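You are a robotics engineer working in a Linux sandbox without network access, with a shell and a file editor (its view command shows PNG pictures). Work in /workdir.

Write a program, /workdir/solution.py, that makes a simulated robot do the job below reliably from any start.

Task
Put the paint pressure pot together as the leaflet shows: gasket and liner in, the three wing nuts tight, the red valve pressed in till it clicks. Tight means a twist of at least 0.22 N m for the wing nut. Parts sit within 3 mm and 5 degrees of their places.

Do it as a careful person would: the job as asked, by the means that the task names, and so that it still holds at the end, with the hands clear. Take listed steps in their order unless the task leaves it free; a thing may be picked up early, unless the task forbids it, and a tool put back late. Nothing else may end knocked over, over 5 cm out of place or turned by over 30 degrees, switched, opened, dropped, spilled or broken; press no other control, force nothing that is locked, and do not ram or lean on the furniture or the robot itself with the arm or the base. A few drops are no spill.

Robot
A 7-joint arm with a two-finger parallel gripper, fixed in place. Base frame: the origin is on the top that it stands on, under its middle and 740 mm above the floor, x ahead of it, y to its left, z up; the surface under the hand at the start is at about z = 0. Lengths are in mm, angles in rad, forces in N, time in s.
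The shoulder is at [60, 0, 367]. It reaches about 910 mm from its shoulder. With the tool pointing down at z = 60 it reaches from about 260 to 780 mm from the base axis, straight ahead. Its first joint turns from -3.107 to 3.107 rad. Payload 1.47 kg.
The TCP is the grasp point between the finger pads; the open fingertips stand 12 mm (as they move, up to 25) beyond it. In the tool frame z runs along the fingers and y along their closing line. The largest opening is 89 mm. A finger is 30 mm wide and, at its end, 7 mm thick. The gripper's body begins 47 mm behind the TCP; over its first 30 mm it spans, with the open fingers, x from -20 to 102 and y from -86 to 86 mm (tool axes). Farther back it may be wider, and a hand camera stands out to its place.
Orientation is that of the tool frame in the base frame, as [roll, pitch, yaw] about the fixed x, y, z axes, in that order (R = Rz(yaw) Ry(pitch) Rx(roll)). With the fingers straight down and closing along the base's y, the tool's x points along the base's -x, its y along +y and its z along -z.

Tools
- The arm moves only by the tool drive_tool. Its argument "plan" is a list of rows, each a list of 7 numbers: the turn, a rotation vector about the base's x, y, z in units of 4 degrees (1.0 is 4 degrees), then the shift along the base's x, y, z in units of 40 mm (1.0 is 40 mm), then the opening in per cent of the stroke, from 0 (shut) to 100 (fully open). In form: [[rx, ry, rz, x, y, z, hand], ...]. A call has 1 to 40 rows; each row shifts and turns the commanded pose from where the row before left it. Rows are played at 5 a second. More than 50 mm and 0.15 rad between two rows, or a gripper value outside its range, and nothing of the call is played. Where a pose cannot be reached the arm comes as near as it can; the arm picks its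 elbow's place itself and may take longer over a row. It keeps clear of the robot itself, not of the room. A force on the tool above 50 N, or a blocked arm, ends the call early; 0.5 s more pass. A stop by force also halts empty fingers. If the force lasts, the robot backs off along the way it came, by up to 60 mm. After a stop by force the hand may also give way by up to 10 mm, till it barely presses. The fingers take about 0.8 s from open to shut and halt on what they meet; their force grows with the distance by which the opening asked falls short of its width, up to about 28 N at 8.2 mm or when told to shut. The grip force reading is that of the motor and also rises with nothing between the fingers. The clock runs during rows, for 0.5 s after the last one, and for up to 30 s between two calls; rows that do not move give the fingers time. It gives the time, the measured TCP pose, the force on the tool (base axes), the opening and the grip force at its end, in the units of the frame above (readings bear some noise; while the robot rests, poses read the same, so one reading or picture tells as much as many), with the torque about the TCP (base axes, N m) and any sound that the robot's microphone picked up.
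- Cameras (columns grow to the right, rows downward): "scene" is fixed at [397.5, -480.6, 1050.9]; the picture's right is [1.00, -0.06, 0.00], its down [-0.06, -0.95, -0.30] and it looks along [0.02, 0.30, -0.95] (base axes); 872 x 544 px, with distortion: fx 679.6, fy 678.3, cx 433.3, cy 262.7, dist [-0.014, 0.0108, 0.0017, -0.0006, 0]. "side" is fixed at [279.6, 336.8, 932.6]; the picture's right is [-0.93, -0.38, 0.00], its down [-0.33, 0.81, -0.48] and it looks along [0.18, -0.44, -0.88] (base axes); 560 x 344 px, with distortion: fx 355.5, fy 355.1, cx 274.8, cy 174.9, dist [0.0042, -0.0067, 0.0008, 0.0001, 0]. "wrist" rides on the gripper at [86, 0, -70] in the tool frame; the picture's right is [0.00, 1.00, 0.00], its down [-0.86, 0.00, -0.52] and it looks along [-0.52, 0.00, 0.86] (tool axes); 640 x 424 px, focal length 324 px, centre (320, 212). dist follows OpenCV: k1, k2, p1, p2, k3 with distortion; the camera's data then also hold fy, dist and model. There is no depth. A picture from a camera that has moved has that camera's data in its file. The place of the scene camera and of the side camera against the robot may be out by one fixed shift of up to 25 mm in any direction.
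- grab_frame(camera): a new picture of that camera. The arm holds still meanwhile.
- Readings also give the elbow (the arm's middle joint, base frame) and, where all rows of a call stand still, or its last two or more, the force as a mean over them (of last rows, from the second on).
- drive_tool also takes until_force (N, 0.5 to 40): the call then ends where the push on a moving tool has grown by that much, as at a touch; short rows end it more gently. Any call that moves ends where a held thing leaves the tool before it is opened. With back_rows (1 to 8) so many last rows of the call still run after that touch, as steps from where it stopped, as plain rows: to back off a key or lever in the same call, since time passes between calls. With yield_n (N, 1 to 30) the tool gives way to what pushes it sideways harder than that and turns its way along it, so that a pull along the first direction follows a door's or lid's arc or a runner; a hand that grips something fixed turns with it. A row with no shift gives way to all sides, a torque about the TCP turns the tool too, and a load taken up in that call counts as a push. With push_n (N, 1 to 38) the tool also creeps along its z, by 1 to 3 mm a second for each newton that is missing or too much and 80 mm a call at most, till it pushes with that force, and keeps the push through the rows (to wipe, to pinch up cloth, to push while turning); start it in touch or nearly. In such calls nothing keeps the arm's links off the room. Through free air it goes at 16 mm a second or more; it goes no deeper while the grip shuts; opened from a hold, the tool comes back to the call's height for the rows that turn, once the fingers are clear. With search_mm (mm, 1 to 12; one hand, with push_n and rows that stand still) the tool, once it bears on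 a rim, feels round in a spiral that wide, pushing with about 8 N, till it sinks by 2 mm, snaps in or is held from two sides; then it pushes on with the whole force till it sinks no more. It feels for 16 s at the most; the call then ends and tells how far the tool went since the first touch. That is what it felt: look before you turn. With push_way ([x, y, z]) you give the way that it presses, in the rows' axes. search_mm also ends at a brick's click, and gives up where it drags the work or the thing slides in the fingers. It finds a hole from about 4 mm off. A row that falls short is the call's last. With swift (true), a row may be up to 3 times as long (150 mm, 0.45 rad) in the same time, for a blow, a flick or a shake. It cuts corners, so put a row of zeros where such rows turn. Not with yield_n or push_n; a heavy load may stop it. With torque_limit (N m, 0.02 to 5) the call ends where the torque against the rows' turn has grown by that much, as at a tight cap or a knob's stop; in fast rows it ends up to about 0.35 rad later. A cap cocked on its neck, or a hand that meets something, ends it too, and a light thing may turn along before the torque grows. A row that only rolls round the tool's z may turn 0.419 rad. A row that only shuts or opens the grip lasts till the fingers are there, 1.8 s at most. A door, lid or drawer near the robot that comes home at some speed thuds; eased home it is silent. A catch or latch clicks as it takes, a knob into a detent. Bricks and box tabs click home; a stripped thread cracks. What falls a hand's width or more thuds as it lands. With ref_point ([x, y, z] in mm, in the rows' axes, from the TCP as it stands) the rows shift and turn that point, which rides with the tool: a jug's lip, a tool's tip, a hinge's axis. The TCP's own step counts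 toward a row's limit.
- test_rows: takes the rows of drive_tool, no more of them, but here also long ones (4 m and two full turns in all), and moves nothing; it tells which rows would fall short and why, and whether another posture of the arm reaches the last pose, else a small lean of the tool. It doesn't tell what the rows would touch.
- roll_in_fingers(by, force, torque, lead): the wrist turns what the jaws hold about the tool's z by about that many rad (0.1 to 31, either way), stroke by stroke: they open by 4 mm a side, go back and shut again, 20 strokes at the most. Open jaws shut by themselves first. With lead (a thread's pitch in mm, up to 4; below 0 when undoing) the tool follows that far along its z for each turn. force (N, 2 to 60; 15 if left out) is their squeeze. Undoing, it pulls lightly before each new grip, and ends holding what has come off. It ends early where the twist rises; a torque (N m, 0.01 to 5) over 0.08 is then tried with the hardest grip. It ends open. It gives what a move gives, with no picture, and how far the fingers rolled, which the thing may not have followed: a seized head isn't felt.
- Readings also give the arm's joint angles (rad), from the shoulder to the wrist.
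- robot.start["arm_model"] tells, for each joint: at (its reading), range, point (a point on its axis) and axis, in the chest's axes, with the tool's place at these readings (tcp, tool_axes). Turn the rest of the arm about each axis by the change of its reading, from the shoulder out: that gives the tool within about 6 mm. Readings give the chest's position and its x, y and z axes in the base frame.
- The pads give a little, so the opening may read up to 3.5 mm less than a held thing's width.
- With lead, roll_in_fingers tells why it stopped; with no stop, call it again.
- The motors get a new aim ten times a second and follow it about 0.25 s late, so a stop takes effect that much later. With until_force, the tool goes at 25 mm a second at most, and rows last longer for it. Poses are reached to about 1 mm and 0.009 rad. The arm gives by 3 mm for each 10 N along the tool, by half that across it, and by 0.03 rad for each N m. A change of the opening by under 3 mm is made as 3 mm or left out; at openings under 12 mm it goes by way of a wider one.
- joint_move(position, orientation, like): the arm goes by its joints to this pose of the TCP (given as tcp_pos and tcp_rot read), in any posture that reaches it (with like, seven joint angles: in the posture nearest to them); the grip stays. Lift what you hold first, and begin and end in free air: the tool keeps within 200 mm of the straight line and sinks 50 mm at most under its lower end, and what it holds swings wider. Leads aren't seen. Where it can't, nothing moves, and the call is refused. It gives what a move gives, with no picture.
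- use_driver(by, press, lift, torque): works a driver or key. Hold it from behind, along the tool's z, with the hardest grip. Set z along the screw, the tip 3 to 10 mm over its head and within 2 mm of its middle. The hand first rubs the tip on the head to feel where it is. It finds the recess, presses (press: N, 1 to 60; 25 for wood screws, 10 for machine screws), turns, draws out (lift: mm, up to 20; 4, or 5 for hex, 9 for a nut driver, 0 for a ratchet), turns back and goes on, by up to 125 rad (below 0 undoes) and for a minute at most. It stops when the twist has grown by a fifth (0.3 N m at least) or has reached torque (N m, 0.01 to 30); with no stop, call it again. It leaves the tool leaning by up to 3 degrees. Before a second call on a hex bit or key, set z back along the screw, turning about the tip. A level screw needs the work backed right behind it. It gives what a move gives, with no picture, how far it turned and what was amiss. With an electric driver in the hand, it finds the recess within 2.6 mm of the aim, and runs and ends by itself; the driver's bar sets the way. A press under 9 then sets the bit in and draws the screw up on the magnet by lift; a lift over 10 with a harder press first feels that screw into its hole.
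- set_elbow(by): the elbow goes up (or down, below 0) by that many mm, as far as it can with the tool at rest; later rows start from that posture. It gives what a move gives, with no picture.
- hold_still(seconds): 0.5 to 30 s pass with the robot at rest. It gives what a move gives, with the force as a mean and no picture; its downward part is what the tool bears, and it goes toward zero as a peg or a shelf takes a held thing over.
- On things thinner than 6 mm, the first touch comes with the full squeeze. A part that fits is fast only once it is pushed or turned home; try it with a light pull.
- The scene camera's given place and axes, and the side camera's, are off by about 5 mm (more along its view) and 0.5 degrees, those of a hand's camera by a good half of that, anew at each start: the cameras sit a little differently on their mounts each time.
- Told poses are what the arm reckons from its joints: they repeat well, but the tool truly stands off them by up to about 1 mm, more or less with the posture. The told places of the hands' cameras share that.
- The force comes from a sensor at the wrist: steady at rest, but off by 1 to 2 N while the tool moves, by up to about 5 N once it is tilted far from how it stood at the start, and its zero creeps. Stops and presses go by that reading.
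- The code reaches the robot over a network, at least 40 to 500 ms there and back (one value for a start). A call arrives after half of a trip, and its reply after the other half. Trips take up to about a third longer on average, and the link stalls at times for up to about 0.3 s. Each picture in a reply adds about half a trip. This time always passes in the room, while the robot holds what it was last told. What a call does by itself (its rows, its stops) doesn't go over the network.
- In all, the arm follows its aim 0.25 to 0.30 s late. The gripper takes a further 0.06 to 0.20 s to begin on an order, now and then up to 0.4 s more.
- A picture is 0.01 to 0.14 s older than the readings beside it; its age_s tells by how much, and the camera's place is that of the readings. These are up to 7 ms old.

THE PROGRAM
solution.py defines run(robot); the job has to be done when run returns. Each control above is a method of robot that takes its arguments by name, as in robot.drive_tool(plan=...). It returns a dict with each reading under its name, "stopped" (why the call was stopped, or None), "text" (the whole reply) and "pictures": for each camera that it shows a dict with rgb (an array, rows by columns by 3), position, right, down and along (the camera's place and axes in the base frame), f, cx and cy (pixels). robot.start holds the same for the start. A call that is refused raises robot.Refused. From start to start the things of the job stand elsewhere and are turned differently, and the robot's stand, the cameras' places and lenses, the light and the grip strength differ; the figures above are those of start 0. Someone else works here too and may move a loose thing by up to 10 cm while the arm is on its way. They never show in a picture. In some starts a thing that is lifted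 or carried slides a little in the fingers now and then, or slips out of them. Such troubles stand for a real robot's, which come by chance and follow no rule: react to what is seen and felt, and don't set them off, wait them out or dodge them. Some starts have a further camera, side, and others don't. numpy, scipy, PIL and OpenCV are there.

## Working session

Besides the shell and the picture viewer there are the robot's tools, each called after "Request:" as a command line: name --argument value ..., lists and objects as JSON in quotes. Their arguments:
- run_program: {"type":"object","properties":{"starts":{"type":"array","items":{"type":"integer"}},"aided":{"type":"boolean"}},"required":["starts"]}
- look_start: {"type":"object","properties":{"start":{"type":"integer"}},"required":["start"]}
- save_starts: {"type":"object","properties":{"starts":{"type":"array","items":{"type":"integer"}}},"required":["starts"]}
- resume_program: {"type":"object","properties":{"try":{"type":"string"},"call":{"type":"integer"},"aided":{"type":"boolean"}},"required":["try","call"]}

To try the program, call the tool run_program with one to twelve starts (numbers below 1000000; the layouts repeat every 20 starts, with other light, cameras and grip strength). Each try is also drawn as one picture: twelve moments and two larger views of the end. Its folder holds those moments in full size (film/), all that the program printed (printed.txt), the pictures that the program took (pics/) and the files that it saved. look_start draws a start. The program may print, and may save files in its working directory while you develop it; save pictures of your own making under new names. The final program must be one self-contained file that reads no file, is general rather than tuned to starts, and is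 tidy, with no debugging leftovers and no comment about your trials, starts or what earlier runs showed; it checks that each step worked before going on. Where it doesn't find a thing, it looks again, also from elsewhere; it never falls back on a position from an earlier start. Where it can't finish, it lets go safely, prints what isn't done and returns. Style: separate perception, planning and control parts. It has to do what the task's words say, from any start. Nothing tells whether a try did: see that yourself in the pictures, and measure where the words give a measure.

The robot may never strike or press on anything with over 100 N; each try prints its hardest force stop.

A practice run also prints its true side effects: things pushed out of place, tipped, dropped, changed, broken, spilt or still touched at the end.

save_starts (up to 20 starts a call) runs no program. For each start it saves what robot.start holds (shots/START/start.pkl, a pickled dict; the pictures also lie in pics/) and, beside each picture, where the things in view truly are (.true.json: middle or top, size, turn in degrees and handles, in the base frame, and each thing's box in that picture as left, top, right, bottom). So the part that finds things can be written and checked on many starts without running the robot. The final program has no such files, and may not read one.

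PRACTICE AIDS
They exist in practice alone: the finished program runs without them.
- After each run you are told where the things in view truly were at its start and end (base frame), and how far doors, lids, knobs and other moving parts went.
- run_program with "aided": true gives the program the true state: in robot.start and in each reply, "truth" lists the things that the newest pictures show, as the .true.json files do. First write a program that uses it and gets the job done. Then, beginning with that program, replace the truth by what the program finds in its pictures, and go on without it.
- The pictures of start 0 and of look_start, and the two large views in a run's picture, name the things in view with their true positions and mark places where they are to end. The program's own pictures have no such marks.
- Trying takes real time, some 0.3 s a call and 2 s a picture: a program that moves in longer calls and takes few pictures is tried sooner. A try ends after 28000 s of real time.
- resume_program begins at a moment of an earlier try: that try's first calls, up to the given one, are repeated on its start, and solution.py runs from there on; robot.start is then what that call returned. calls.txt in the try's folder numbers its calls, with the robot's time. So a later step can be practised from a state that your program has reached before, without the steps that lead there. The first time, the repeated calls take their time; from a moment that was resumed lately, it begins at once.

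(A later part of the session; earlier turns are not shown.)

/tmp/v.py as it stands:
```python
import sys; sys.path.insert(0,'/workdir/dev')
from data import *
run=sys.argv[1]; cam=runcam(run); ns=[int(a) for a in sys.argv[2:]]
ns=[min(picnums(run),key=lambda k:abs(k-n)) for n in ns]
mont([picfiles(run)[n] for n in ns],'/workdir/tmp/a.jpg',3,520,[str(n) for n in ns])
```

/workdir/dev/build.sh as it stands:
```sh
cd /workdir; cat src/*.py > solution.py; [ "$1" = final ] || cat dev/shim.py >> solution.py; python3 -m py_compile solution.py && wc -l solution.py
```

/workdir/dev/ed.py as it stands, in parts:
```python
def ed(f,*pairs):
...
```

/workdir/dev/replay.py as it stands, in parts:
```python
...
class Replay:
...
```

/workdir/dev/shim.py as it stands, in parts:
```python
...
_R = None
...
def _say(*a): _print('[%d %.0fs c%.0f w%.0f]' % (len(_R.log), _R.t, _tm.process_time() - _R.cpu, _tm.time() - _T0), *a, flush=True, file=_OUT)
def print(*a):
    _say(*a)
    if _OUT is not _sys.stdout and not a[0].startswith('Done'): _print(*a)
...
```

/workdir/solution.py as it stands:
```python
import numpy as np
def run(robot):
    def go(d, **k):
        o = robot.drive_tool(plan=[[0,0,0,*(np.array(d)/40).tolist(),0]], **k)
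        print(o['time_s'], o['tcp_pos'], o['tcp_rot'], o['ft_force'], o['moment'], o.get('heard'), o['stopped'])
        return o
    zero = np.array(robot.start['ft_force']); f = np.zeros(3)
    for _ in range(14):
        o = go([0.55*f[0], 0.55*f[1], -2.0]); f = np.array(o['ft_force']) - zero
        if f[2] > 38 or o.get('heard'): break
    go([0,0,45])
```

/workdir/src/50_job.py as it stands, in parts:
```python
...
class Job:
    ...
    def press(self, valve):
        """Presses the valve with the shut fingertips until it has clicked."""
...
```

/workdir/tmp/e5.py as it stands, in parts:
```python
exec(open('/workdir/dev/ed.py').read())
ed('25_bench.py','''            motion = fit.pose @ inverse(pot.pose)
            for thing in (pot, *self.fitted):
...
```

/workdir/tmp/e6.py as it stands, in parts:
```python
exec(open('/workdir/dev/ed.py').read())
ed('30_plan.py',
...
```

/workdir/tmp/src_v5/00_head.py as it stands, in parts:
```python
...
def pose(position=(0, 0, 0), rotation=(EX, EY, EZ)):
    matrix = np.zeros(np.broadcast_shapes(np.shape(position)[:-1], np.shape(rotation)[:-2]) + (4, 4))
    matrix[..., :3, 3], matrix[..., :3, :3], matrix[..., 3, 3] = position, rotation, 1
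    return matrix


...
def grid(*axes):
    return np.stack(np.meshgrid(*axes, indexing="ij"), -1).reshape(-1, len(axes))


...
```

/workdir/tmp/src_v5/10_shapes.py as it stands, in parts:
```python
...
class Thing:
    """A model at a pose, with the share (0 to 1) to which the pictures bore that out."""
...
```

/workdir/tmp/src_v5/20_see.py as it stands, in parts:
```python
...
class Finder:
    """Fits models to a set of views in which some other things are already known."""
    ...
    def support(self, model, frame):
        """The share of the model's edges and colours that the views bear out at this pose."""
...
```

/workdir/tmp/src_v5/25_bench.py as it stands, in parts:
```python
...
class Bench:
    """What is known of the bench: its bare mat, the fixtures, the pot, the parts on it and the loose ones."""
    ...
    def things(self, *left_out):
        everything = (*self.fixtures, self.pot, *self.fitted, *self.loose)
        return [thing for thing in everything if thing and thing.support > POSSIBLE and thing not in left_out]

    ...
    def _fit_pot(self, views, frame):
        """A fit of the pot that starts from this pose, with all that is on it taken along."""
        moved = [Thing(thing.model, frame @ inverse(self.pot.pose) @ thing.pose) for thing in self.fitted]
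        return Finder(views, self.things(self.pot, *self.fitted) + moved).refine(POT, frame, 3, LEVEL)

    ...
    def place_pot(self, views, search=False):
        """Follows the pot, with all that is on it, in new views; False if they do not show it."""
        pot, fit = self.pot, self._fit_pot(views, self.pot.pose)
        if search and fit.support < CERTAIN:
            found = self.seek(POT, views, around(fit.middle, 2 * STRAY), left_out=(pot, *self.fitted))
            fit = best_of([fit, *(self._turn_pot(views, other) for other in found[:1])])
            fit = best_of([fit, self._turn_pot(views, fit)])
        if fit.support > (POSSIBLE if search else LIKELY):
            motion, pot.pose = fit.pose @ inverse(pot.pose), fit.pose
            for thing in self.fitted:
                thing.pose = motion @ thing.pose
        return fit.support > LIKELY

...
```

```bash
cd /workdir && sh dev/brief.sh 028_start108 170 | sed -n '/Done: the gasket/,/Done: the liner/p'; sh dev/brief.sh 028_start106 170 | sed -n '/Done: the gasket/,/Done: the liner/p'; python dev/v.py 028_start108 167 170 187; sed -n 1,150p src/20_see.py
```

```text
[59 123s] Done: the gasket.
[63 131s] place 2v liner [274.6 286.3 5.5] T11.0 Y-26 s0.92 | err [-0.6 -1.2 0.4] T11 Y-2.0
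[67 144s] place 4v liner [274.7 286.3 5.5] T11.0 Y-20 s0.89 | err [-0.5 -1.2 0.4] T11 Y-2.0
[67 144s] to_seat w58 cost 0.07 lean 11/0 tipz 73.0
[75 161s] ! joint_move ['heard: thud', 'stopped: the held thing left the tool; the commanded pose is now the measured one']
[75 161s] Trying again: the liner slipped out of the fingers.
[82 172s] place 2v liner [376.9 275.2 32.8] T95.4 Y-56 s0.13 | err [ 123.5 -328.4 -0.5] T90 Y-21.0
[93 197s] place 2v liner [ 316.5 -534.5 47.1] T77.3 Y29 s0.55 | err [ 127.6 -1143.2 28.1] T90 Y-21.0
[97 206s] place 4v liner [ 389. -588. 63.3] T102.5 Y59 s0.33 | err [ 137.4 -1133.7 24.4] T90 Y-21.0
[102 217s] place 2v liner [ 240.9 -407.1 50.4] T90.1 Y45 s0.28 | err [ -9.4 -949.8 21.3] T90 Y-21.0
[118 252s] place 2v liner [ 590.6 -156.7 48.6] T94.0 Y-49 s0.39 | err [ 404.6 -699.2 16.4] T90 Y-21.0
[125 268s] place 2v liner [ 427.5 -553.6 46. ] T82.7 Y-43 s0.38 | err [ 176.7 -1159.8 22.8] T90 Y-21.0
[150 312s] place 2v liner [233.5 616.4 29. ] T89.9 Y-21 s0.83 | err [-1. -1.2 0.1] T90 Y-21.0
[154 321s] place 4v liner [233.5 616.5 29. ] T89.9 Y-21 s0.85 | err [-0.9 -1.1 0.1] T90 Y-21.0
[154 321s] to_seat w58 cost 2.58 lean 33/60 tipz 78.0
[167 353s] see_in_hand d [-0.5 0. -0. ] r [ 2.1 -1.3 0.1] w56.4 liner [332. -9.9 152.8] T1.5 Y49 s0.73 | err [-0.5 3. 1.4] T3 Y3.0
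[170 359s] see_in_hand d [ 0.1 -0.1 0.1] r [-1.4 0. 1.2] w56.4 liner [332.2 -11.4 108.4] T0.6 Y47 s0.76 | err [-0.3 2.5 1.1] T4 Y3.0
[170 359s] place_pot False 1v pot [331.4 -11.1 0. ] T0.0 Y32 s0.82 | err [-0.6 -1.1 0. ] T0 Y-88.0
[172 363s] move False left [ 0.5 0. 80.7] F [0.2, -0.1, 1.2]
[174 368s] move False left [ 0. 0.5 80.3] F [0.8, 0.7, 1.5]
[176 373s] move False left [-0.4 -0.2 80.6] F [0.5, 0.4, 2.8]
[178 378s] move False left [-0.1 0.3 80.5] F [-0.3, -0.1, 2.1]
[180 383s] move False left [ 0.2 0.2 80.5] F [0.9, 0.6, 2.2]
[184 387s] see_in_hand d [-0.1 -0. -0.2] r [ 2.7 0.1 -1.6] w56.4 liner [331.2 -11.3 153.1] T0.2 Y51 s0.78 | err [0.3 2.6 1.8] T4 Y2.0
[187 393s] see_in_hand d [0. 0.2 0.1] r [-2.3 -0.1 1.1] w56.4 liner [331.3 -11.2 108. ] T0.4 Y48 s0.76 | err [-0.5 2.7 1.7] T4 Y2.0
[187 393s] place_pot False 1v pot [331.5 -11. 0. ] T0.0 Y32 s0.82 | err [-0.5 -1. 0. ] T0 Y-88.0
[189 398s] move False left [ 0.2 -0.3 80.7] F [0.7, 0.1, -0.1]
[191 403s] move False left [ 0.6 0.4 80.4] F [0.0, 0.2, 2.7]
[193 408s] move False left [ 0.1 0.9 80.2] F [1.1, 0.6, 2.1]
[195 413s] move False left [-0.2 -0.8 80.3] F [1.4, 0.1, 1.9]
[197 418s] move False left [-0.5 -0.2 80.4] F [0.9, 0.6, 1.0]
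[198 421s] Trying again: the liner does not go in.
[202 426s] see_in_hand d [-0.1 -0.1 -0.8] r [-2.2 -0.4 -0.1] w56.4 liner [ 360.2 -359.5 45.4] T1.1 Y-32 s0.71 | err [3.5 1.6 1.1] T6 Y-75.0
[204 432s] move False left [ 0.2 -0.2 13.7] F [0.3, -0.2, 1.2]
[214 448s] place 2v liner [ 351.4 -365.7 0.4] T0.0 Y-2 s0.89 | err [-0.6 -0.7 0.1] T0 Y-75.0
[214 448s] to_seat w58 cost 0.03 lean 0/0 tipz 73.0
[224 465s] see_in_hand d [-0.7 0.8 0.2] r [ 0. -0.1 -1.3] w56.8 liner [330.8 -11.8 152.7] T0.1 Y49 s0.77 | err [-0.2 -0.8 0.4] T0 Y-26.0
[227 471s] see_in_hand d [-0.3 0. 6.5] r [ 0. -0.2 0.4] w56.4 liner [330.5 -11.1 101.4] T0.3 Y48 s0.81 | err [-0.3 -0.3 0.1] T0 Y-25.0
[229 473s] see_in_hand d [0.4 0. 0. ] r [ 0. -0.1 2.7] w56.4 liner [331.1 -10.8 107.7] T0.4 Y46 s0.83 | err [-0.6 -1. 0.4] T0 Y-25.0
[231 483s] move False left [ 0.4 -0.3 3.4] F [0.4, 0.0, 0.8]
[238 493s] place 2v liner [332. -11.7 18.2] T0.0 Y54 s0.91 | err [-1. -0.7 -0.1] T0 Y-25.0
[238 493s] Done: the liner.
[55 94s] Done: the gasket.
[59 99s] place 2v liner [325. -41.9 0. ] T0.0 Y-7 s0.87 | err [ 1. -0.9 -0.3] T0 Y120.0
[59 99s] to_seat w58 cost 0.16 lean 15/15 tipz 73.3
[69 114s] see_in_hand d [-4.4 -0.3 3.3] r [ 0.1 1.6 -0.6] w57.5 liner [ 424.2 -160.4 150.5] T1.6 Y-64 s0.56 | err [-0.8 1.4 -1.8] T0 Y62.0
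[71 116s] see_in_hand d [1.1 0.3 0.8] r [ 0.3 -0. 0.1] w57.5 liner [ 425.9 -163.7 152.1] T0.2 Y-64 s0.55 | err [-1.2 2.2 -2.2] T2 Y62.0
[74 121s] see_in_hand d [-0.2 0. -0.5] r [ 0.1 -0.1 0. ] w57.5 liner [ 425.8 -162.2 108.2] T0.3 Y-64 s0.60 | err [-1.4 2.6 -2.1] T2 Y62.0
[76 127s] move False left [-0.7 0.5 38.6] F [-0.8, 0.4, -0.8]
[78 132s] move False left [-0.7 0.8 35.5] F [-2.1, 2.8, 0.1]
[80 136s] move False left [-0.5 0.5 33.1] F [-3.3, 2.1, -0.5]
[82 140s] move False left [-0.3 -0.4 29.1] F [-3.1, 1.6, -1.8]
[84 145s] move False left [ 0.3 -0.8 27.1] F [-3.4, 1.5, 1.0]
[88 151s] see_in_hand d [-0.8 -0.1 -0.7] r [ 0.3 -1.9 -1.5] w57.3 liner [ 424.8 -160.3 153.8] T1.8 Y-63 s0.47 | err [ 0.2 0.3 -1.5] T4 Y66.0
[91 156s] see_in_hand d [-0. -0.4 -0.3] r [-2.2 -1.3 -2.6] w57.3 liner [ 424.7 -162.5 107.3] T1.7 Y-60 s0.57 | err [ 1. 0.2 -1. ] T3 Y66.0
[93 164s] move False left [-0.1 -0.1 12.7] F [-0.7, 0.1, 0.7]
[100 172s] place 2v liner [ 425.9 -162.3 17.9] T0.0 Y-71 s0.94 | err [ 0.9 -0.3 -0.4] T0 Y67.0
[100 172s] Done: the liner.


# ======================================================================================
# Perception
# ======================================================================================

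DIRECTIONS = 8
FAINT, POSSIBLE, LIKELY, SURE, CERTAIN = 0.3, 0.42, 0.52, 0.62, 0.72
MAT_TINT = np.float32([-0.21, -0.12])
FREE = (30, 30, 30, 0.5, 0.5, 0.5)
LEVEL = (30, 30, 0.05, 1e-4, 1e-4, 0.5)
UPRIGHT = (30, 30, 30, 1e-4, 1e-4, 0.5)
IN_FINGERS = (0.5, 0.3, 0.7, 0.03, 0.1, 0.1)
BY_ITS_WALL = (3, 0.6, 5, 0.1, 0.1, 0.1)
BENCH = ((20, 960), (-800, 700))
LOW_LIFTS, HIGH_LIFTS = (0, 9, 18), (92, 101, 110, 119, 128)
STRAY, MAT_CELL = 140, 10


class Camera:
    """What is learnt about the hand camera: the error of its told place, and the mat's colour in it."""

    def __init__(self):
        self.error, self.mat = np.eye(4), None

    def learn_mat(self, views):
        tints = np.vstack([view.tint[::4, ::4].reshape(-1, 2) for view in views])
        self.mat = np.median(tints[(tints[:, 0] < -0.08) & (tints[:, 1] < 0.05)], 0)


class View:
    """One picture of the hand camera."""

    def __init__(self, picture, camera, tool, opening):
        axes = Rotation.from_matrix(np.c_[picture["right"], picture["down"], picture["along"]]).as_matrix()
        self.told, self.camera, self.tool, self.opening = pose(picture["position"], axes), camera, tool, opening
        self.focal, self.centre = picture["f"], np.array([picture["cx"], picture["cy"]]) - 0.5
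        self.image = cv2.GaussianBlur(picture["rgb"].astype(np.float32), (0, 0), 0.7)
        self.size = np.array(self.image.shape[1::-1])

    @property
    def frame(self):
        return self.told @ self.camera.error

    @property
    def eye(self):
        return self.frame[:3, 3]

    @property
    def tint(self):
        """Red and blue against green, as logarithms."""
        logs = np.log(self.image + 8)
        return logs[..., ::2] - logs[..., 1:2]

    def project(self, points):
        local = apply(inverse(self.frame), points)
        depth = np.maximum(local[..., 2], 10)
        return local[..., :2] * (self.focal / depth)[..., None] + self.centre, depth

    def shows(self, point, radius=0):
        pixel, depth = self.project(point)
        return depth > radius + 10 and np.all(np.abs(pixel - self.centre) < self.size / 2 + radius * self.focal / depth)

    def colours(self):
        """For each colour, the pixels that may be of it."""
        red, blue = np.moveaxis(self.tint - self.camera.mat + MAT_TINT, -1, 0)
        light = self.image[..., 1]
        neutral = (np.abs(red + 0.025) < 0.1) & (np.abs(blue + 0.02) < 0.1)
        kinds = {MAT: np.hypot(red - MAT_TINT[0], blue - MAT_TINT[1]) < 0.07,
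                 WOOD: (np.abs(red - 0.24) < 0.14) & (np.abs(blue + 0.4) < 0.26),
                 BLUE: (red < -0.05) & (blue > 0.04),
                 RED: (red > 0.3) & (red + blue > 0.2),
                 BRASS: (red < 0.7) & (blue < -0.35 - np.maximum(red, 0)),
                 GREY: neutral | (light > 240),
                 BLACK: neutral & (light < 0.9 * np.median(light[::4, ::4]))}
        inked = (cv2.morphologyEx(light, cv2.MORPH_BLACKHAT, np.ones((7, 7))) > 0.15 * light + 5).astype(np.float32)
        kinds[PRINT] = (kinds[GREY] | kinds[BLUE]) & (cv2.blur(inked, (41, 41)) > 0.02)
        return np.dstack([kinds[colour] for colour in sorted(kinds)])

    def misfit(self):
        """Per pixel, the distance (quarter pixels) from an edge of each direction, then 0 or 255 for each colour."""
        dx, dy = (cv2.Sobel(self.image, -1, *order, scale=1 / 8) for order in ((1, 0), (0, 1)))
        xx, yy, xy = (cv2.GaussianBlur((a * b).sum(-1), (3, 3), 0.6) for a, b in ((dx, dx), (dy, dy), (dx, dy)))
        strength, across = np.sqrt(np.hypot(xx - yy, 2 * xy)), np.arctan2(2 * xy, xx - yy) / 2
        floor = 1.2 + 2.5 * np.median(strength[::3, ::3])
        ridge = cv2.Canny(*((32 * strength * part(across)).astype(np.int16) for part in (np.cos, np.sin)),
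                          32 * floor, 48 * floor, L2gradient=True) > 0
        strength, across = strength[ridge], across[ridge]
        planes, cross = [], cv2.getStructuringElement(cv2.MORPH_CROSS, (3, 3))
        for i in range(DIRECTIONS):
            off = np.abs(wrap(across - i * np.pi / DIRECTIONS, np.pi))
            plane = np.full(ridge.shape, 255, np.uint8)
            plane[ridge] = np.where(off < 22 * DEG, np.clip(6 - 2 * strength / floor, 0, 4), 255)
            for _ in range(24):
                plane = cv2.min(plane, cv2.min(cv2.add(cv2.erode(plane, cross), 4), cv2.add(cv2.erode(plane, None), 6)))
            planes.append(plane)
        return np.dstack(planes + [np.where(self.colours, 0, 255).astype(np.uint8)])

    def cover(self, things):
        """Per pixel, the depth behind which these things or the fingers hide whatever is there."""
        depths = np.full(self.size[::-1], 1e6, np.float32)
        for thing in things:
            skin = apply(thing.pose, thing.model.skin)
            pixels, depth = self.project(skin[(skin[:, 2] > 10) | (thing.model.skin_colours != WOOD)])
            inside = np.all((pixels >= 0) & (pixels <= self.size - 1), 1) & (depth > 40)
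            if inside.any():
                dots, (x, y) = np.full_like(depths, 1e6), np.rint(pixels[inside]).astype(int).T
                np.minimum.at(dots, (y, x), depth[inside] + 2 * thing.model.step)
                width = int(0.75 * thing.model.step * self.focal / np.percentile(depth[inside], 10) + 1)
                depths = np.minimum(depths, cv2.erode(dots, np.ones((2 * width + 1,) * 2, np.uint8)))
        for box in finger_boxes(self.opening):
            corners = grid(*box)
            for part in (corners, corners[4:]):
                pixels, depth = self.project(apply(self.tool, part))
                mask = cv2.fillConvexPoly(np.zeros(depths.shape, np.uint8), cv2.convexHull(pixels.astype(np.int32)), 1)
                np.minimum(depths, depth.max(), out=depths, where=cv2.dilate(mask, None, iterations=3) > 0)
        return depths

    def depths_of_level(self, height):
        """Per pixel, the depth at which its ray comes down to that height."""
        x, y = ((np.arange(size) - centre) / self.focal for size, centre in zip(self.size, self.centre))
        right, down, along, above = self.frame[2]
        return (height - above) / np.minimum(right * x + down * y[:, None] + along, -0.01)

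    def unhidden(self, cover, pixels, depth):
        x, y = np.moveaxis(np.clip(np.rint(pixels), 0, self.size - 1).astype(int), -1, 0)
        return np.all((pixels > 3) & (pixels < self.size - 4), -1) & (depth < cover[y, x])

    def normals(self, points, tangents):
        along = unit(self.project(points + 0.1 * tangents)[0] - self.project(points)[0])
        return along[..., ::-1] * [1, -1]

    def nearest_edges(self, pixels, normals, reach):
        """How far along each normal the likeliest edge lies, and a weight for it."""
        steps, profile = np.arange(-reach - 1, reach + 1.01, 0.5), 0
        line = (pixels[:, None] + steps[:, None] * normals[:, None]).astype(np.float32)
        for aside in (-0.7, 0.7):
            beside = line + (aside * normals[:, None, ::-1] * [1, -1]).astype(np.float32)
            profile = profile + cv2.remap(self.image, beside, None, cv2.INTER_CUBIC, borderMode=cv2.BORDER_REPLICATE)
        slope, steps = norm(profile[:, 2:] - profile[:, :-2]) / 2, steps[2:-2]
        before, here, after = slope[:, :-2], slope[:, 1:-1], slope[:, 2:]
        merit = ((here >= before) & (here > after) & (here > 4)) * np.sqrt(here) * np.exp(-1.5 * (steps / reach) ** 2)
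        best = np.arange(len(pixels)), merit.argmax(1)
        before, here, after = before[best], here[best], after[best]
        offsets = steps[best[1]] + 0.25 * (before - after) / np.minimum(before - 2 * here + after, -1e-6)
        return offsets * (merit[best] > 0), np.minimum(1, here / 15) * (merit[best] > 0)
```

View /workdir/tmp/a.jpg

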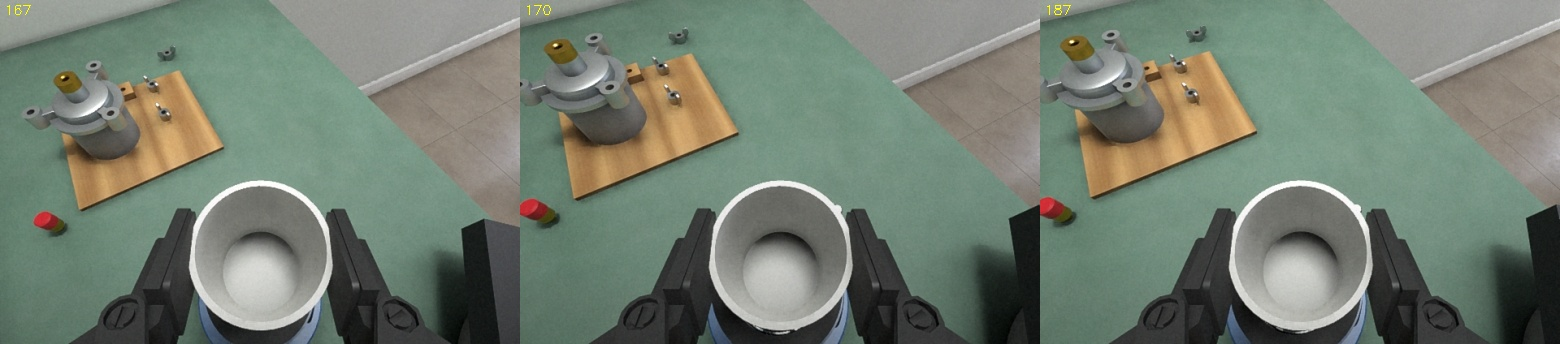

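```bash
cd /workdir && ls dev; cat dev/replay.py 2>/dev/null | head -60; sed -n '/def support/,/def refine/p' src/20_see.py
```

```text
all.sh
brief.sh
build.sh
calls.py
collect.py
data.py
ed.py
exp_valve.py
explib.py
m1.py
m2.py
meas.py
mont.py
overhead.py
potstat.py
presses.py
replay.py
shapes_old.py
shim.py
showshots.py
states.py
t_close.py
t_cmp.py
t_drop.py
t_drop2.py
t_dry.py
t_exec.py
t_flip.py
t_hand.py
t_hand2.py
t_handshape.py
t_hard.py
t_ik.py
t_leaf.py
t_lift.py
t_misc.py
t_near.py
t_near2.py
t_plan.py
t_rand.py
t_refuse.py
t_route.py
t_state.py
t_survey.py
t_why.py
truths.py
v.py
"""python3 -i style helper: replay a run's log through that run's own solution.py up to a call; gives the namespace and job."""
import sys,pickle,glob,cv2,os,json
import numpy as np
class Stop(BaseException): pass
class Replay:
    class Refused(Exception): pass
    def __init__(s,run,upto=None):
        s.start,s.log=pickle.load(open(f'/workdir/runs/{run}/log.pkl','rb')); s.i=0; s.upto=upto or len(s.log)
        s.pics=[f for f in sorted(glob.glob(f'/workdir/runs/{run}/pics/*_wrist.png'),key=lambda f:(len(f),f))][1:]
    def __getattr__(s,name):
        def call(**k):
            if s.i>=s.upto: raise Stop
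            n,a,o=s.log[s.i]; s.i+=1
            if n!=name: print('DIVERGED at',s.i,n,name); raise Stop
            if isinstance(o,str): raise s.Refused(o)
            if n=='grab_frame': o['pictures']['wrist']['rgb']=cv2.imread(s.pics.pop(0))[:,:,::-1]
            return o
        return call
def replay(run,upto,source=None):
    import types
    m=types.ModuleType('sol'); sys.modules['sol']=m
    exec(compile(open(source or f'/workdir/runs/{run}/solution.py').read(),'sol','exec'),m.__dict__)
    jobs=[]; init=m.Job.__init__
    def i2(j,r): init(j,r); jobs.append(j)
    m.Job.__init__=i2
    try: m.run(Replay(run,upto))
    except Stop: pass
    return m,jobs[0]
    def support(self, model, frame):
        """The share of the model's edges and colours that the views bear out at this pose."""
        found, sought = np.zeros(2), np.array([10.0, 2.0])
        for view, cover in self._showing(model, apply(frame, model.middle)):
            index = self._edges(model, frame, view, cover)
            points = apply(frame, model.points[index])
            x, y = np.rint(view.project(points)[0]).astype(int).T
            planes = direction_planes(view.normals(points, model.tangents[index] @ frame[:3, :3].T))
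            edges = np.clip(1.5 - view.misfit[y, x, planes] / 8, 0, 1)
            left, right = (self._true_coloured(model, frame, view, side[index]) for side in (model.left, model.right))
            weights = np.where(left | right, 1, 0.3)
            index = model.visible_skin(apply(inverse(frame), view.eye))
            index = index[self._true_coloured(model, frame, view, model.skin_normals[index])]
            pixels, depth = view.project(apply(frame, model.skin[index]))
            seen = view.unhidden(cover, pixels, depth)
            x, y = np.rint(pixels[seen]).astype(int).T
            colours = view.colours[y, x, model.skin_colours[index[seen]]]
            found += edges @ weights, colours.sum()
            sought += weights.sum(), len(colours)
        edges, colours = found / sought
        return edges * min(1.0, 0.4 + colours)

    def refine(self, model, start, reach, slack=FREE, axes=(EX, EY, EZ), calibrate=False):
```

```bash
cd /workdir/dev && cat > t_pot1.py <<'EOF'
import sys,types,io,contextlib
from replay import *
def go(run):
    m=types.ModuleType('sol'); sys.modules['sol']=m
    exec(compile(open(f'/workdir/runs/{run}/solution.py').read(),'sol','exec'),m.__dict__)
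    m._OUT=io.StringIO(); f=m.Bench.place_pot
    def g(b,views,**k):
        if len(views)==1:
            old=b.pot.pose; s0=m.Finder(views,b.things(b.pot)).support(m.POT,old); fit=b._fit_pot(views,old)
            t=[u for u in m._R.truth if u['name'].endswith('pressure pot')]
            if t:
                c=np.array(t[0]['centre'][:2]); 
                print(run,len(m._R.log),len(b.fitted),'s %.2f -> %.2f  gain %.2f'%(s0,fit.support,fit.support-s0),'move %.1f'%np.hypot(*(fit.pose-old)[:2,3]),'err',old[:2,3]-c,fit.pose[:2,3]-c,c,flush=True)
        return f(b,views,**k)
    m.Bench.place_pot=g
    try: m.run(Replay(run,int(sys.argv[1])))
    except Stop: pass
for r in sys.argv[2:]: go(r)
EOF
export OMP_NUM_THREADS=1 OPENBLAS_NUM_THREADS=1
(python t_pot1.py 310 028_start115 028_start116 > ../tmp/p1.txt 2>&1 &  python t_pot1.py 310 028_start100 028_start106 > ../tmp/p2.txt 2>&1; wait); cat ../tmp/p1.txt ../tmp/p2.txt | awk '$11>=0.6' | cut -c1-150
```

```text
028_start115 105 2 s 0.59 -> 0.59  gain -0.00 move 1.1 err [-0.   0.5] [-1.   0.1] [340.  65.]
028_start115 106 2 s 0.57 -> 0.60  gain 0.03 move 1.8 err [-1.   0.1] [-2.8 -0.4] [340.  65.]
028_start115 108 2 s 0.53 -> 0.55  gain 0.02 move 1.1 err [-2.8 -0.4] [-1.6 -0.4] [340.  65.]
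028_start115 111 2 s 0.51 -> 0.57  gain 0.07 move 0.8 err [-1.6 -0.4] [-2.4 -0.4] [340.  65.]
028_start115 128 2 s 0.57 -> 0.53  gain -0.04 move 0.8 err [-2.  -0.4] [-2.6 -0.9] [340.  65.]
028_start115 171 2 s 0.32 -> 0.67  gain 0.35 move 3.3 err [-2.6 -0.9] [0.4 0.5] [340.  65.]
028_start115 198 3 s 0.54 -> 0.60  gain 0.06 move 1.2 err [0.3 0.7] [-0.1  1.8] [340.  65.]
028_start115 297 5 s 0.70 -> 0.73  gain 0.03 move 0.6 err [0.9 1. ] [0.3 1. ] [339.  65.]
028_start116 128 3 s 0.63 -> 0.57  gain -0.06 move 0.8 err [-0.2  0.2] [-0.6  0.9] [ 390. -129.]
028_start116 292 5 s 0.64 -> 0.71  gain 0.07 move 0.8 err [-0.3 -0.8] [-0.9 -0.3] [ 389. -128.]
028_start100 141 3 s 0.64 -> 0.72  gain 0.08 move 1.1 err [-0.6 -0.1] [-1.5 -0.8] [ 475. -151.]
028_start100 300 5 s 0.80 -> 0.86  gain 0.06 move 0.8 err [-0.7 -0.6] [-1.5 -0.9] [ 474. -151.]
028_start106 68 1 s 0.69 -> 0.70  gain 0.00 move 0.7 err [ 1.9 -0.7] [ 1.5 -0.1] [ 424. -162.]
028_start106 69 1 s 0.72 -> 0.72  gain 0.00 move 0.6 err [ 1.5 -0.1] [ 1.9 -0.5] [ 424. -162.]
028_start106 243 5 s 0.61 -> 0.62  gain 0.01 move 0.7 err [ 1.6 -1. ] [ 2.1 -0.5] [ 424. -162.]
```

```bash
cd /workdir && python - <<'EOF'
exec(open('dev/ed.py').read())
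ed('25_bench.py','''        pot, fit = self.pot, self._fit_pot(views, self.pot.pose)
''','''        pot, fit = self.pot, self._fit_pot(views, self.pot.pose)
        if len(views) == 1 and fit.support < Finder(views, self.things(pot)).support(POT, pot.pose) + 0.1:
            fit.pose = pot.pose  # a single view overrules what is known only where it clearly differs
''')
EOF
cat src/00_head.py src/15_hand.py; sed -n 150,200p src/20_see.py; sed -n '/def polish/,$p' src/20_see.py
```

```text
"""Assembles the paint pressure pot: gasket, liner, lid, three wing nuts, relief valve.

The file has five parts: geometry and part models, perception, planning, control, and the job.
Lengths are in mm, angles in rad, forces in N; a pose is a 4 x 4 matrix in the base frame.
"""
import contextlib
import functools
import itertools
from dataclasses import dataclass

import cv2
import numpy as np
from scipy import ndimage
from scipy.spatial import ConvexHull, cKDTree
from scipy.spatial.transform import Rotation

# ======================================================================================
# Geometry
# ======================================================================================

DEG = np.pi / 180
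EX, EY, EZ = np.eye(3)


def unit(v):
    v = np.asarray(v, float)
    return v / np.maximum(np.linalg.norm(v, axis=-1, keepdims=True), 1e-9)


def norm(v):
    return np.linalg.norm(v, axis=-1)


def wrap(angle, period=2 * np.pi):
    return (angle + period / 2) % period - period / 2


def heading(angle):
    return np.array([np.cos(angle), np.sin(angle), 0.0])


def rot(vector):
    return cv2.Rodrigues(np.asarray(vector, float))[0]


def rotvec(matrix):
    return Rotation.from_matrix(matrix).as_rotvec()


def angle_between(a, b):
    return np.arccos(np.clip(np.sum(unit(a) * unit(b), axis=-1), -1, 1))


def swing(a, b):
    """The smallest rotation that turns direction a into direction b."""
    axis = np.cross(a, b)
    if norm(axis) < 1e-6:
        axis = np.cross(a, EX if abs(a[0]) < 0.9 else EY)
    return rot(unit(axis) * angle_between(a, b))


def pose(position=(0, 0, 0), rotation=(EX, EY, EZ)):
    matrix = np.zeros(np.broadcast_shapes(np.shape(position)[:-1], np.shape(rotation)[:-2]) + (4, 4))
    matrix[..., :3, 3], matrix[..., :3, :3], matrix[..., 3, 3] = position, rotation, 1
    return matrix


def spin(angle):
    return pose(rotation=rot(EZ * angle))


def inverse(frame):
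    return pose(-frame[:3, :3].T @ frame[:3, 3], frame[:3, :3].T)


def apply(frame, points):
    """Points given in a frame (or in each of several frames), as they lie in its parent."""
    origin = frame[:3, 3] if frame.ndim == 2 else frame[:, None, :3, 3]
    return np.asarray(points) @ frame[..., :3, :3].swapaxes(-1, -2) + origin


def shifted(frame, shift):
    return pose(frame[..., :3, 3] + shift, frame[..., :3, :3])


def turned(frame, rotation, pivot):
    """The frame after a rotation about a point, both given in the frame's parent."""
    return pose(pivot - rotation @ pivot, rotation) @ frame


def gap(a, b):
    """Distance and angle between two poses."""
    return norm(a[:3, 3] - b[:3, 3]), norm(rotvec(a[:3, :3] @ b[:3, :3].T))


def tilt(frame):
    return angle_between(frame[..., :3, 2], EZ)


def grid(*axes):
    return np.stack(np.meshgrid(*axes, indexing="ij"), -1).reshape(-1, len(axes))


def fractions(length, step):
    count = max(1, int(round(length / step)))
    return (np.arange(count) + 0.5) / count


def spread(index, count):
    """So many entries, taken evenly from a list of indices."""
    return index[np.arange(count) * len(index) // count] if len(index) else np.zeros(count, int)


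def thinned(points, cell):
    return points[np.unique(np.rint(points / cell), axis=0, return_index=True)[1]]




# ---- the robot's hand, in the tool frame ----

STROKE, FINGER_WIDTH = 89.0, 31.0
CAMERA = pose((86, 0, -70), np.array([[0, 1, 0], [-0.8558, 0, -0.5173], [-0.5173, 0, 0.8558]]).T)


def fingertip(opening):
    """How far the fingertips stand beyond the TCP; the fingers ride on swinging links."""
    return np.sqrt(55 ** 2 - (opening / 2 - 9) ** 2) - 29.8


def finger_boxes(opening):
    """Both fingers as boxes, each given by its ranges in x, y and z."""
    tip, pad, half = fingertip(opening), opening / 2, FINGER_WIDTH / 2
    sections = ((7.5, 0, 17), (11.5, 17, 39), (20, 39, 50), (42, 50, 75))
    return [((-half, half), sorted((side * pad, side * (pad + thickness))), (tip - rear, tip - front))
            for side in (-1, 1) for thickness, front, rear in sections]


@functools.lru_cache(maxsize=None)
def hand_balls(opening):
    """Balls (rows of x, y, z and radius) for the fingers, the gripper's body, the box on its back and the camera."""
    def filled(box, step, radius):
        return grid(*(np.linspace(low, high, int(np.ceil((high - low) / step)) + 1) for low, high in box), [radius])

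    fingers = [filled(box, step, radius) - (0, 0, 1.5, 0) for box, (step, radius)
               in zip(finger_boxes(opening), itertools.cycle(((4.5, 1.5), (8, 2), (16, 3), (21, 5))))]
    return np.vstack([*fingers,
                      filled(((-10, 10), (-30, 30), (-70, -70)), 30, 24),
                      filled(((0, 0), (-22, 22), (-160, -105)), 60, 46),
                      filled(((-46, -46), (-14, 14), (-140, -112)), 30, 20),
                      filled(((50, 90), (-14, 14), (-84, -84)), 40, 32)])

def around(point, span):
    """A square region, as ranges of x and y."""
    return [(centre - span, centre + span) for centre in point[:2]]


def direction_planes(normals):
    return np.rint(np.arctan2(normals[..., 1], normals[..., 0]) * DIRECTIONS / np.pi).astype(int) % DIRECTIONS


class Finder:
    """Fits models to a set of views in which some other things are already known."""

    def __init__(self, views, known):
        self.views, self.known = [(view, view.cover(known)) for view in views], known

    def _showing(self, model, middle):
        return [(view, cover) for view, cover in self.views if view.shows(middle, model.radius / 3)]

    @staticmethod
    def _edges(model, frame, view, cover):
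        index = model.visible_edges(apply(inverse(frame), view.eye))
        return index[view.unhidden(cover, *view.project(apply(frame, model.points[index])))]

    @staticmethod
    def _true_coloured(model, frame, view, normals):
        """Which faces show their own colour, rather than mirror the bench."""
        sight, normals = unit(apply(frame, model.middle) - view.eye), normals @ frame[:3, :3].T
        facing = normals @ sight
        return (facing < 0) & (sight[2] - 2 * facing * normals[:, 2] > -0.2) | (not model.shiny)

    def support(self, model, frame):
        """The share of the model's edges and colours that the views bear out at this pose."""
        found, sought = np.zeros(2), np.array([10.0, 2.0])
        for view, cover in self._showing(model, apply(frame, model.middle)):
            index = self._edges(model, frame, view, cover)
            points = apply(frame, model.points[index])
            x, y = np.rint(view.project(points)[0]).astype(int).T
            planes = direction_planes(view.normals(points, model.tangents[index] @ frame[:3, :3].T))
            edges = np.clip(1.5 - view.misfit[y, x, planes] / 8, 0, 1)
            left, right = (self._true_coloured(model, frame, view, side[index]) for side in (model.left, model.right))
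            weights = np.where(left | right, 1, 0.3)
            index = model.visible_skin(apply(inverse(frame), view.eye))
            index = index[self._true_coloured(model, frame, view, model.skin_normals[index])]
            pixels, depth = view.project(apply(frame, model.skin[index]))
            seen = view.unhidden(cover, pixels, depth)
            x, y = np.rint(pixels[seen]).astype(int).T
            colours = view.colours[y, x, model.skin_colours[index[seen]]]
            found += edges @ weights, colours.sum()
            sought += weights.sum(), len(colours)
        edges, colours = found / sought
    def polish(self, fit):
        """A last, fine fit; it is taken as upright where the views bear that out about as well."""
        fit = self.refine(fit.model, fit.pose, 1)
        if tilt(fit.pose) > 35 * DEG:
            return fit
        upright = self.refine(fit.model, turned(fit.pose, swing(fit.pose[:3, 2], EZ), fit.middle), 2, UPRIGHT)
        return upright if tilt(fit.pose) * fit.model.radius < 1 or upright.support > fit.support - 0.01 else fit

    def _clashes(self, fit):
        core = apply(fit.pose, fit.model.skin - 0.5 * fit.model.step * fit.model.skin_normals)
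        return any(np.mean(thing.distance(core) < 0) > 0.3 for thing in self.known)


def credit(fit):
    """Support, less a little for tilt: of two poses that look alike, the upright one is likelier."""
    return fit.support - 0.03 * tilt(fit.pose)


def best_of(fits):
    return max(fits, key=credit)


def distinct(fits):
    """The fits, best first, less those that overlap a better one."""
    fits = sorted(fits, key=credit, reverse=True)
    return [fit for i, fit in enumerate(fits) if all(norm(fit.middle - f.middle) > fit.model.radius for f in fits[:i])]


def turn_between(model, frames, frame):
    """The angle between each of some poses and another one, given the model's symmetry."""
    r = frame[:3, :3].T @ frames[..., :3, :3]
    twist = np.arctan2(r[..., 1, 0] - r[..., 0, 1], r[..., 0, 0] + r[..., 1, 1])
    return np.hypot(np.arccos(np.clip(r[..., 2, 2], -1, 1)), wrap(twist, model.period) if model.period else 0)


def mismatch(model, frames, frame):
    """About how far the model's outline at each of some poses lies from that at another one."""
    shift = norm((frames - frame) @ np.r_[model.middle, 1])
    return np.hypot(shift, 0.7 * model.radius * turn_between(model, frames, frame))
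```

```bash
cd /workdir && cat src/10_shapes.py
```

```text
# ======================================================================================
# Models of the things on the bench
# ======================================================================================

MAT, WOOD, BLUE, RED, BRASS, GREY, BLACK, PRINT = range(8)
EDGE_SAMPLES, FACE_SAMPLES, RIM_SAMPLES = 80, 25, 25


def polygon_distance(corners, points):
    """Signed distance of plane points from a polygon, below 0 inside."""
    x, y = points[:, 0], points[:, 1]
    nearest, inside = np.full(len(x), np.inf, np.float32), np.zeros(len(x), bool)
    for (ax, ay), (bx, by) in zip(corners.tolist(), np.roll(corners, -1, 0).tolist()):
        dx, dy = bx - ax, by - ay
        t = np.clip(((x - ax) * dx + (y - ay) * dy) / (dx * dx + dy * dy), 0, 1)
        nearest = np.minimum(nearest, (x - ax - t * dx) ** 2 + (y - ay - t * dy) ** 2)
        if dy:
            inside ^= ((ay > y) != (by > y)) & (x < ax + (y - ay) * dx / dy)
    return np.sqrt(nearest) * np.where(inside, -1, 1)


class Solid:
    """A plane outline (anticlockwise) swept into a body of one colour.

    edges() yields rows of point, tangent, the two faces' normals and whether they form a crease;
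    faces() yields rows of point and normal.
    """

    def __init__(self, outline, colour, frame=None):
        self.outline, self.colour = np.array(outline, float), colour
        self.frame = np.eye(4) if frame is None else frame
        self.sides = np.roll(self.outline, -1, 0) - self.outline
        self.normals = unit(self.sides[:, ::-1] * [1, -1])
        self.creases = angle_between(self.normals, np.roll(self.normals, 1, 0)) > 40 * DEG


class Lathe(Solid):
    """An outline of (radius, height) turned about z."""

    def distance(self, points):
        past_axis = self.outline - np.outer(self.outline[:, 0] == 0, (20, 0))
        return polygon_distance(past_axis, np.c_[np.hypot(points[:, 0], points[:, 1]), points[:, 2]])

    @staticmethod
    def _at(pair, angle):
        return pair[0] * np.cos(angle), pair[0] * np.sin(angle), pair[1]

    def edges(self, step):
        at, half = self._at, np.pi / 48
        for i, (corner, side, normal) in enumerate(zip(self.outline, self.sides, self.normals)):
            if corner[0] > 0:
                for a in 2 * np.pi * fractions(max(2 * np.pi * corner[0], 14 * step), step):
                    yield (*at(corner, a), -np.sin(a), np.cos(a), 0, *at(self.normals[i - 1], a), *at(normal, a),
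                           self.creases[i])
            if side[1] and corner[0] + side[0] / 2 > 0:
                for t, a in itertools.product(fractions(norm(side), step), np.arange(48) * 2 * half):
                    yield (*at(corner + t * side, a), *at((-normal[1], normal[0]), a), *at(normal, a - half),
                           *at(normal, a + half), False)

    def faces(self, step):
        for corner, side, normal in zip(self.outline, self.sides, self.normals):
            for point in corner + np.outer(fractions(norm(side), step), side):
                if point[0] > 0:
                    for a in 2 * np.pi * fractions(2 * np.pi * point[0], step):
                        yield *self._at(point, a), *self._at(normal, a)


class Prism(Solid):
    """An outline of (x, z) drawn out evenly to both sides along y."""

    def __init__(self, outline, width, colour, frame=None):
        super().__init__(outline, colour, frame)
        self.half = width / 2

    def distance(self, points):
        a, b = polygon_distance(self.outline, points[:, [0, 2]]), np.abs(points[:, 1]) - self.half
        return np.hypot(np.maximum(a, 0), np.maximum(b, 0)) + np.minimum(np.maximum(a, b), 0)

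    def _across(self, step):
        return self.half * (2 * fractions(2 * self.half, step) - 1)

    def edges(self, step):
        for i, (corner, side, (nx, nz)) in enumerate(zip(self.outline, self.sides, self.normals)):
            mx, mz = self.normals[i - 1]
            for y in self._across(step):
                yield corner[0], y, corner[1], 0, 1, 0, mx, 0, mz, nx, 0, nz, self.creases[i]
            for (x, z), sign in itertools.product(corner + np.outer(fractions(norm(side), step), side), (-1, 1)):
                yield x, sign * self.half, z, -nz, 0, nx, nx, 0, nz, 0, sign, 0, True

    def faces(self, step):
        for corner, side, (nx, nz) in zip(self.outline, self.sides, self.normals):
            for t, y in itertools.product(fractions(norm(side), step), self._across(step)):
                yield corner[0] + t * side[0], y, corner[1] + t * side[1], nx, 0, nz
        low, size = self.outline.min(0), np.ptp(self.outline, axis=0)
        flat = low + size * grid(fractions(size[0], step), fractions(size[1], step))
        for (x, z), sign in itertools.product(flat[polygon_distance(self.outline, flat) < 0], (-1, 1)):
            yield x, sign * self.half, z, 0, sign, 0


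def tube(inner, outer, bottom, top, colour, frame=None):
    return Lathe([(inner, bottom), (outer, bottom), (outer, top), (inner, top)], colour, frame)


def block(x0, x1, width, bottom, top, colour, frame=None):
    return Prism([(x0, bottom), (x1, bottom), (x1, top), (x0, top)], width, colour, frame)


class Model:
    """A rigid thing: samples of its edges and faces, and a grid of distances from it.

    Its own z is its axis, and it looks the same after a turn by `period` about it (0: any turn).
    `tilts` are the angles of that axis from the vertical at which it may come to rest.
    """

    def __init__(self, name, solids, period, step, tilts=(), shiny=False):
        self.name, self.solids, self.step, self.shiny = name, solids, step, shiny
        self.period, self.tilts, self.colour = period * DEG, np.array(tilts) * DEG, solids[0].colour
        edges = np.vstack([self._placed(solid, solid.edges(step), 3) for solid in solids])
        faces = [self._placed(solid, solid.faces(1.5 * step), 1) for solid in solids]
        self.points, self.tangents, self.left, self.right = (edges[:, i:i + 3] for i in (0, 3, 6, 9))
        self.crease = edges[:, 12] > 0
        self.skin, self.skin_normals = np.hsplit(np.vstack(faces), 2)
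        self.skin_colours = np.concatenate([np.full(len(f), solid.colour) for f, solid in zip(faces, solids)])
        self.hull = thinned(np.vstack([self.points[self.crease], self.skin]), 2 * step)
        coloured = self.skin[self.skin_colours == self.colour]
        self.patch_middle, self.patch = coloured.mean(0), np.sqrt(coloured.var(0).sum())
        self.low, self.high = self.points.min(0), self.points.max(0)
        self.middle = EZ * (self.low[2] + self.high[2]) / 2
        self.radius = norm(self.points - self.middle).max()
        self.cell = 0.4 * step
        self.origin = self.low - 10 * self.cell
        axes = [np.arange(a, b + 10 * self.cell, self.cell) for a, b in zip(self.origin, self.high)]
        self.field = self._exact_distance(grid(*axes), solids).reshape([len(a) for a in axes])
        self._templates = {}

    @staticmethod
    def _exact_distance(points, solids):
        each = (solid.distance(apply(inverse(solid.frame), points).astype(np.float32)) for solid in solids)
        return functools.reduce(np.minimum, each, np.full(len(points), np.inf)).astype(np.float32)

    def _placed(self, solid, rows, directions):
        """A solid's samples in the model's frame, less those buried in the other solids."""
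        rows = np.array(list(rows), float)
        rows[:, :3] = apply(solid.frame, rows[:, :3])
        for i in range(3, 3 + 3 * directions, 3):
            rows[:, i:i + 3] = rows[:, i:i + 3] @ solid.frame[:3, :3].T
        return rows[self._exact_distance(rows[:, :3], [s for s in self.solids if s is not solid]) > -0.05]

    def distance(self, points):
        cells = (points - self.origin) / self.cell
        within = np.clip(cells, 0, np.array(self.field.shape) - 1)
        near = ndimage.map_coordinates(self.field, within.T, order=1)
        beyond = norm(cells - within) * self.cell
        return np.where(beyond > 0, np.sqrt(near ** 2 + beyond ** 2 + 18 * self.cell * beyond), near)

    def _hides(self, points, eye):
        """Whether the model stands between each of the points and the eye (all in its frame)."""
        starts = ((points - self.origin) / self.cell + 0.5).astype(np.float32).T
        rays, hidden = unit(eye - points).astype(np.float32).T, np.zeros(len(points), bool)
        gone, live = np.full(len(points), 2, np.float32), np.arange(len(points))
        while len(live):
            cells = (starts[:, live] + gone[live] * rays[:, live]).astype(np.intp)
            room = self.field.ravel()[np.ravel_multi_index(cells, self.field.shape, mode="clip")] / self.cell
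            hidden[live] = room < -0.2
            gone[live] += np.maximum(room, 1)
            live = live[(room >= -0.2) & (gone[live] < 2 * self.radius / self.cell)]
        return hidden

    def visible_edges(self, eye):
        sight = eye - self.points
        left, right = np.sum(sight * self.left, 1) > 0, np.sum(sight * self.right, 1) > 0
        index = np.flatnonzero((left != right) | (left & self.crease))
        lifted = self.points[index] + 0.7 * self.cell * unit(self.left[index] + self.right[index])
        return index[~self._hides(lifted, eye)]

    def visible_skin(self, eye):
        index = np.flatnonzero(np.sum(unit(eye - self.skin) * self.skin_normals, 1) > 0.4)
        return index[~self._hides(self.skin[index] + 0.7 * self.cell * self.skin_normals[index], eye)]

    def template(self, direction):
        """Rows of point, tangent and colour as seen from about that direction: edges, faces, and a rim around."""
        if direction not in self._templates:
            eye = self.middle + unit(direction) * (250 + 2 * self.radius)
            edges, skin = spread(self.visible_edges(eye), EDGE_SAMPLES), spread(self.visible_skin(eye), FACE_SAMPLES)
            rays = unit(self.points[edges] - eye)
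            aside = 0.2 * self.radius * unit(np.cross(rays, self.tangents[edges]))
            rim = np.vstack([self.points[edges] + aside, self.points[edges] - aside])
            behind = eye + unit(rim - eye) * (norm(eye - self.middle) + self.radius)
            rim = rim[spread(np.flatnonzero(~self._hides(behind, eye)), RIM_SAMPLES)]
            self._templates[direction] = np.vstack([
                np.c_[self.points[edges], self.tangents[edges], np.zeros(len(edges))],
                np.c_[self.skin[skin], self.skin_normals[skin], self.skin_colours[skin]],
                np.c_[rim, unit(rim), np.full(len(rim), self.colour)]]).astype(np.float32)
        return self._templates[direction]

    def rotations(self, tilts, step):
        """Rotations, about `step` apart, that give the axis these tilts."""
        spins = self.period * fractions(self.period, step)
        return np.array([rot(heading(2 * np.pi * share) * angle) @ rot(EZ * turn) for angle in tilts
                         for share in fractions(2 * np.pi * np.sin(angle), step) for turn in spins])

    def resting(self, rotation):
        """The pose with this rotation that has the middle over the origin and the lowest point level with it."""
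        x, y, _ = -rotation @ self.middle
        return pose((x, y, -(self.hull @ rotation[2]).min()), rotation)


@dataclass(eq=False)
class Thing:
    """A model at a pose, with the share (0 to 1) to which the pictures bore that out."""
    model: Model
    pose: np.ndarray
    support: float = 0.0

    @property
    def middle(self):
        return apply(self.pose, self.model.middle)

    @property
    def hull(self):
        return apply(self.pose, self.model.hull)

    def distance(self, points):
        return self.model.distance(apply(inverse(self.pose), points))


STUD_CIRCLE, STUD_TOP, LUG_HEIGHT, PITCH, BOARD_TOP = 58.0, 135.5, 21.9, 1.25, 8.0
SPOKES = [spin(angle * DEG) for angle in (90, 210, 330)]
STUDS = [spoke @ pose((STUD_CIRCLE, 0, 0)) for spoke in SPOKES]
WING = [(8.98, 0.3), (18.2, 11.7), (18.3, 19.6), (14.7, 21.8), (10.2, 20.7), (7.65, 12.6)]
LID_STAND = pose((0, 38, 77.6))

POT = Model("pot", [
    Lathe([(0, 0), (70, 0), (70, 12.5), (36, 12.5), (36, 84), (49, 84), (49, 91.7), (31, 91.7), (31, 17), (0, 17)],
          BLUE),
    Lathe([(31, 91.7), (33.3, 91.7), (31.1, 95.8)], GREY),
    *(block(45, 66.7, 17.5, 85, 90.5, BLUE, spoke) for spoke in SPOKES),
    *(tube(0, 3.8, 90.5, STUD_TOP, GREY, stud) for stud in STUDS)], 120, 3.5)
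GASKET = Model("gasket", [tube(33.9, 48, 0, 4.4, BLACK)], 0, 3, (10, 20, 30, 45))
LINER = Model("liner", [Lathe([(0, 0), (29.05, 0), (29.05, 90.5), (26.3, 90.5), (26.3, 3), (0, 3)], GREY)],
              0, 3, (12, 25, 80, 90, 100, 168, 180))
LID = Model("lid", [
    Lathe([(0, 18.8), (31.7, 18.8), (31.7, 0), (48, 0), (48, 5.9), (35, 5.9), (35, 18.9), (13, 23.5), (13, 38),
           (0, 38)], GREY),
    tube(5.5, 12.9, 38, 49.9, BRASS),
    tube(0, 3.45, -65, 18.8, GREY),
    *(block(33, 50, 11.7, 6, 16.6, GREY, spoke) for spoke in SPOKES),
    *(tube(4.4, 10.5, 0, LUG_HEIGHT, GREY, stud) for stud in STUDS)], 120, 3.5, range(15, 181, 15), shiny=True)
NUT = Model("wing nut", [tube(4, 9, 0, 12.8, GREY), Prism(WING, 3.5, GREY), Prism(WING, 3.5, GREY, spin(np.pi))],
            180, 1.5, (15, 30, 50, 70, 90, 110, 129, 155, 180), shiny=True)
VALVE = Model("valve", [
    Lathe([(0, 23), (9.8, 23), (9.8, 37.5), (7.5, 39.8), (0, 39.8)], RED),
    Lathe([(0, 0), (3.46, 0), (3.46, 10.4), (8.9, 10.4), (8.9, 23), (0, 23)], BRASS)],
    0, 1.5, (15, 45, 70, 90, 110, 135, 160, 180))
LID_BOARD = Model("lid board", [
    block(-99.5, 99.5, 219, 0, 8, WOOD), block(-15, 15, 30, 8, 21, WOOD, pose((83, -5, 0))),
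    tube(30.6, 42, -69.6, 0, GREY, LID_STAND)], 360, 5)
GASKET_BOARD = Model("gasket board", [
    block(-84.5, 84.5, 199, 0, 8, WOOD),
    *(block(x - 3.8, x + 3.8, 99.5, 8, 17, WOOD, pose((0, -45.7, 0))) for x in (-22, 22))], 360, 5)
LEAFLET = Model("leaflet", [Prism([(-97.2, 4.5), (70, 0), (54.8, 264.5)], 421, PRINT, spin(np.pi / 2))], 360, 12)
ROBOT_FOOT = Model("robot's foot", [
    block(-140, 130, 340, 55, 100, BLACK, pose((0, 40, 0))), tube(0, 130, 0, 55, GREY),
    tube(0, 63, 100, 300, GREY, pose((60, 0, 0)))], 360, 10)
```

```bash
cd /workdir && sh dev/build.sh && cat >> solution.py <<'EOF'

def _run(robot):
    job = Job(robot); job.driver.opening = 0
    job.bench.mat = grid(np.arange(200,800,10),np.arange(-500,500,10),[0])
    job.press(Thing(VALVE, pose((426,-163.4,136.7)), 1))
    for n,k,o in _R.log: _say(n, o['tcp_pos'], o['ft_force'], o['stopped'])
    _say(job.driver.aim[:3,3], job.driver.clicked)
EOF
```

```text
2041 solution.py
```

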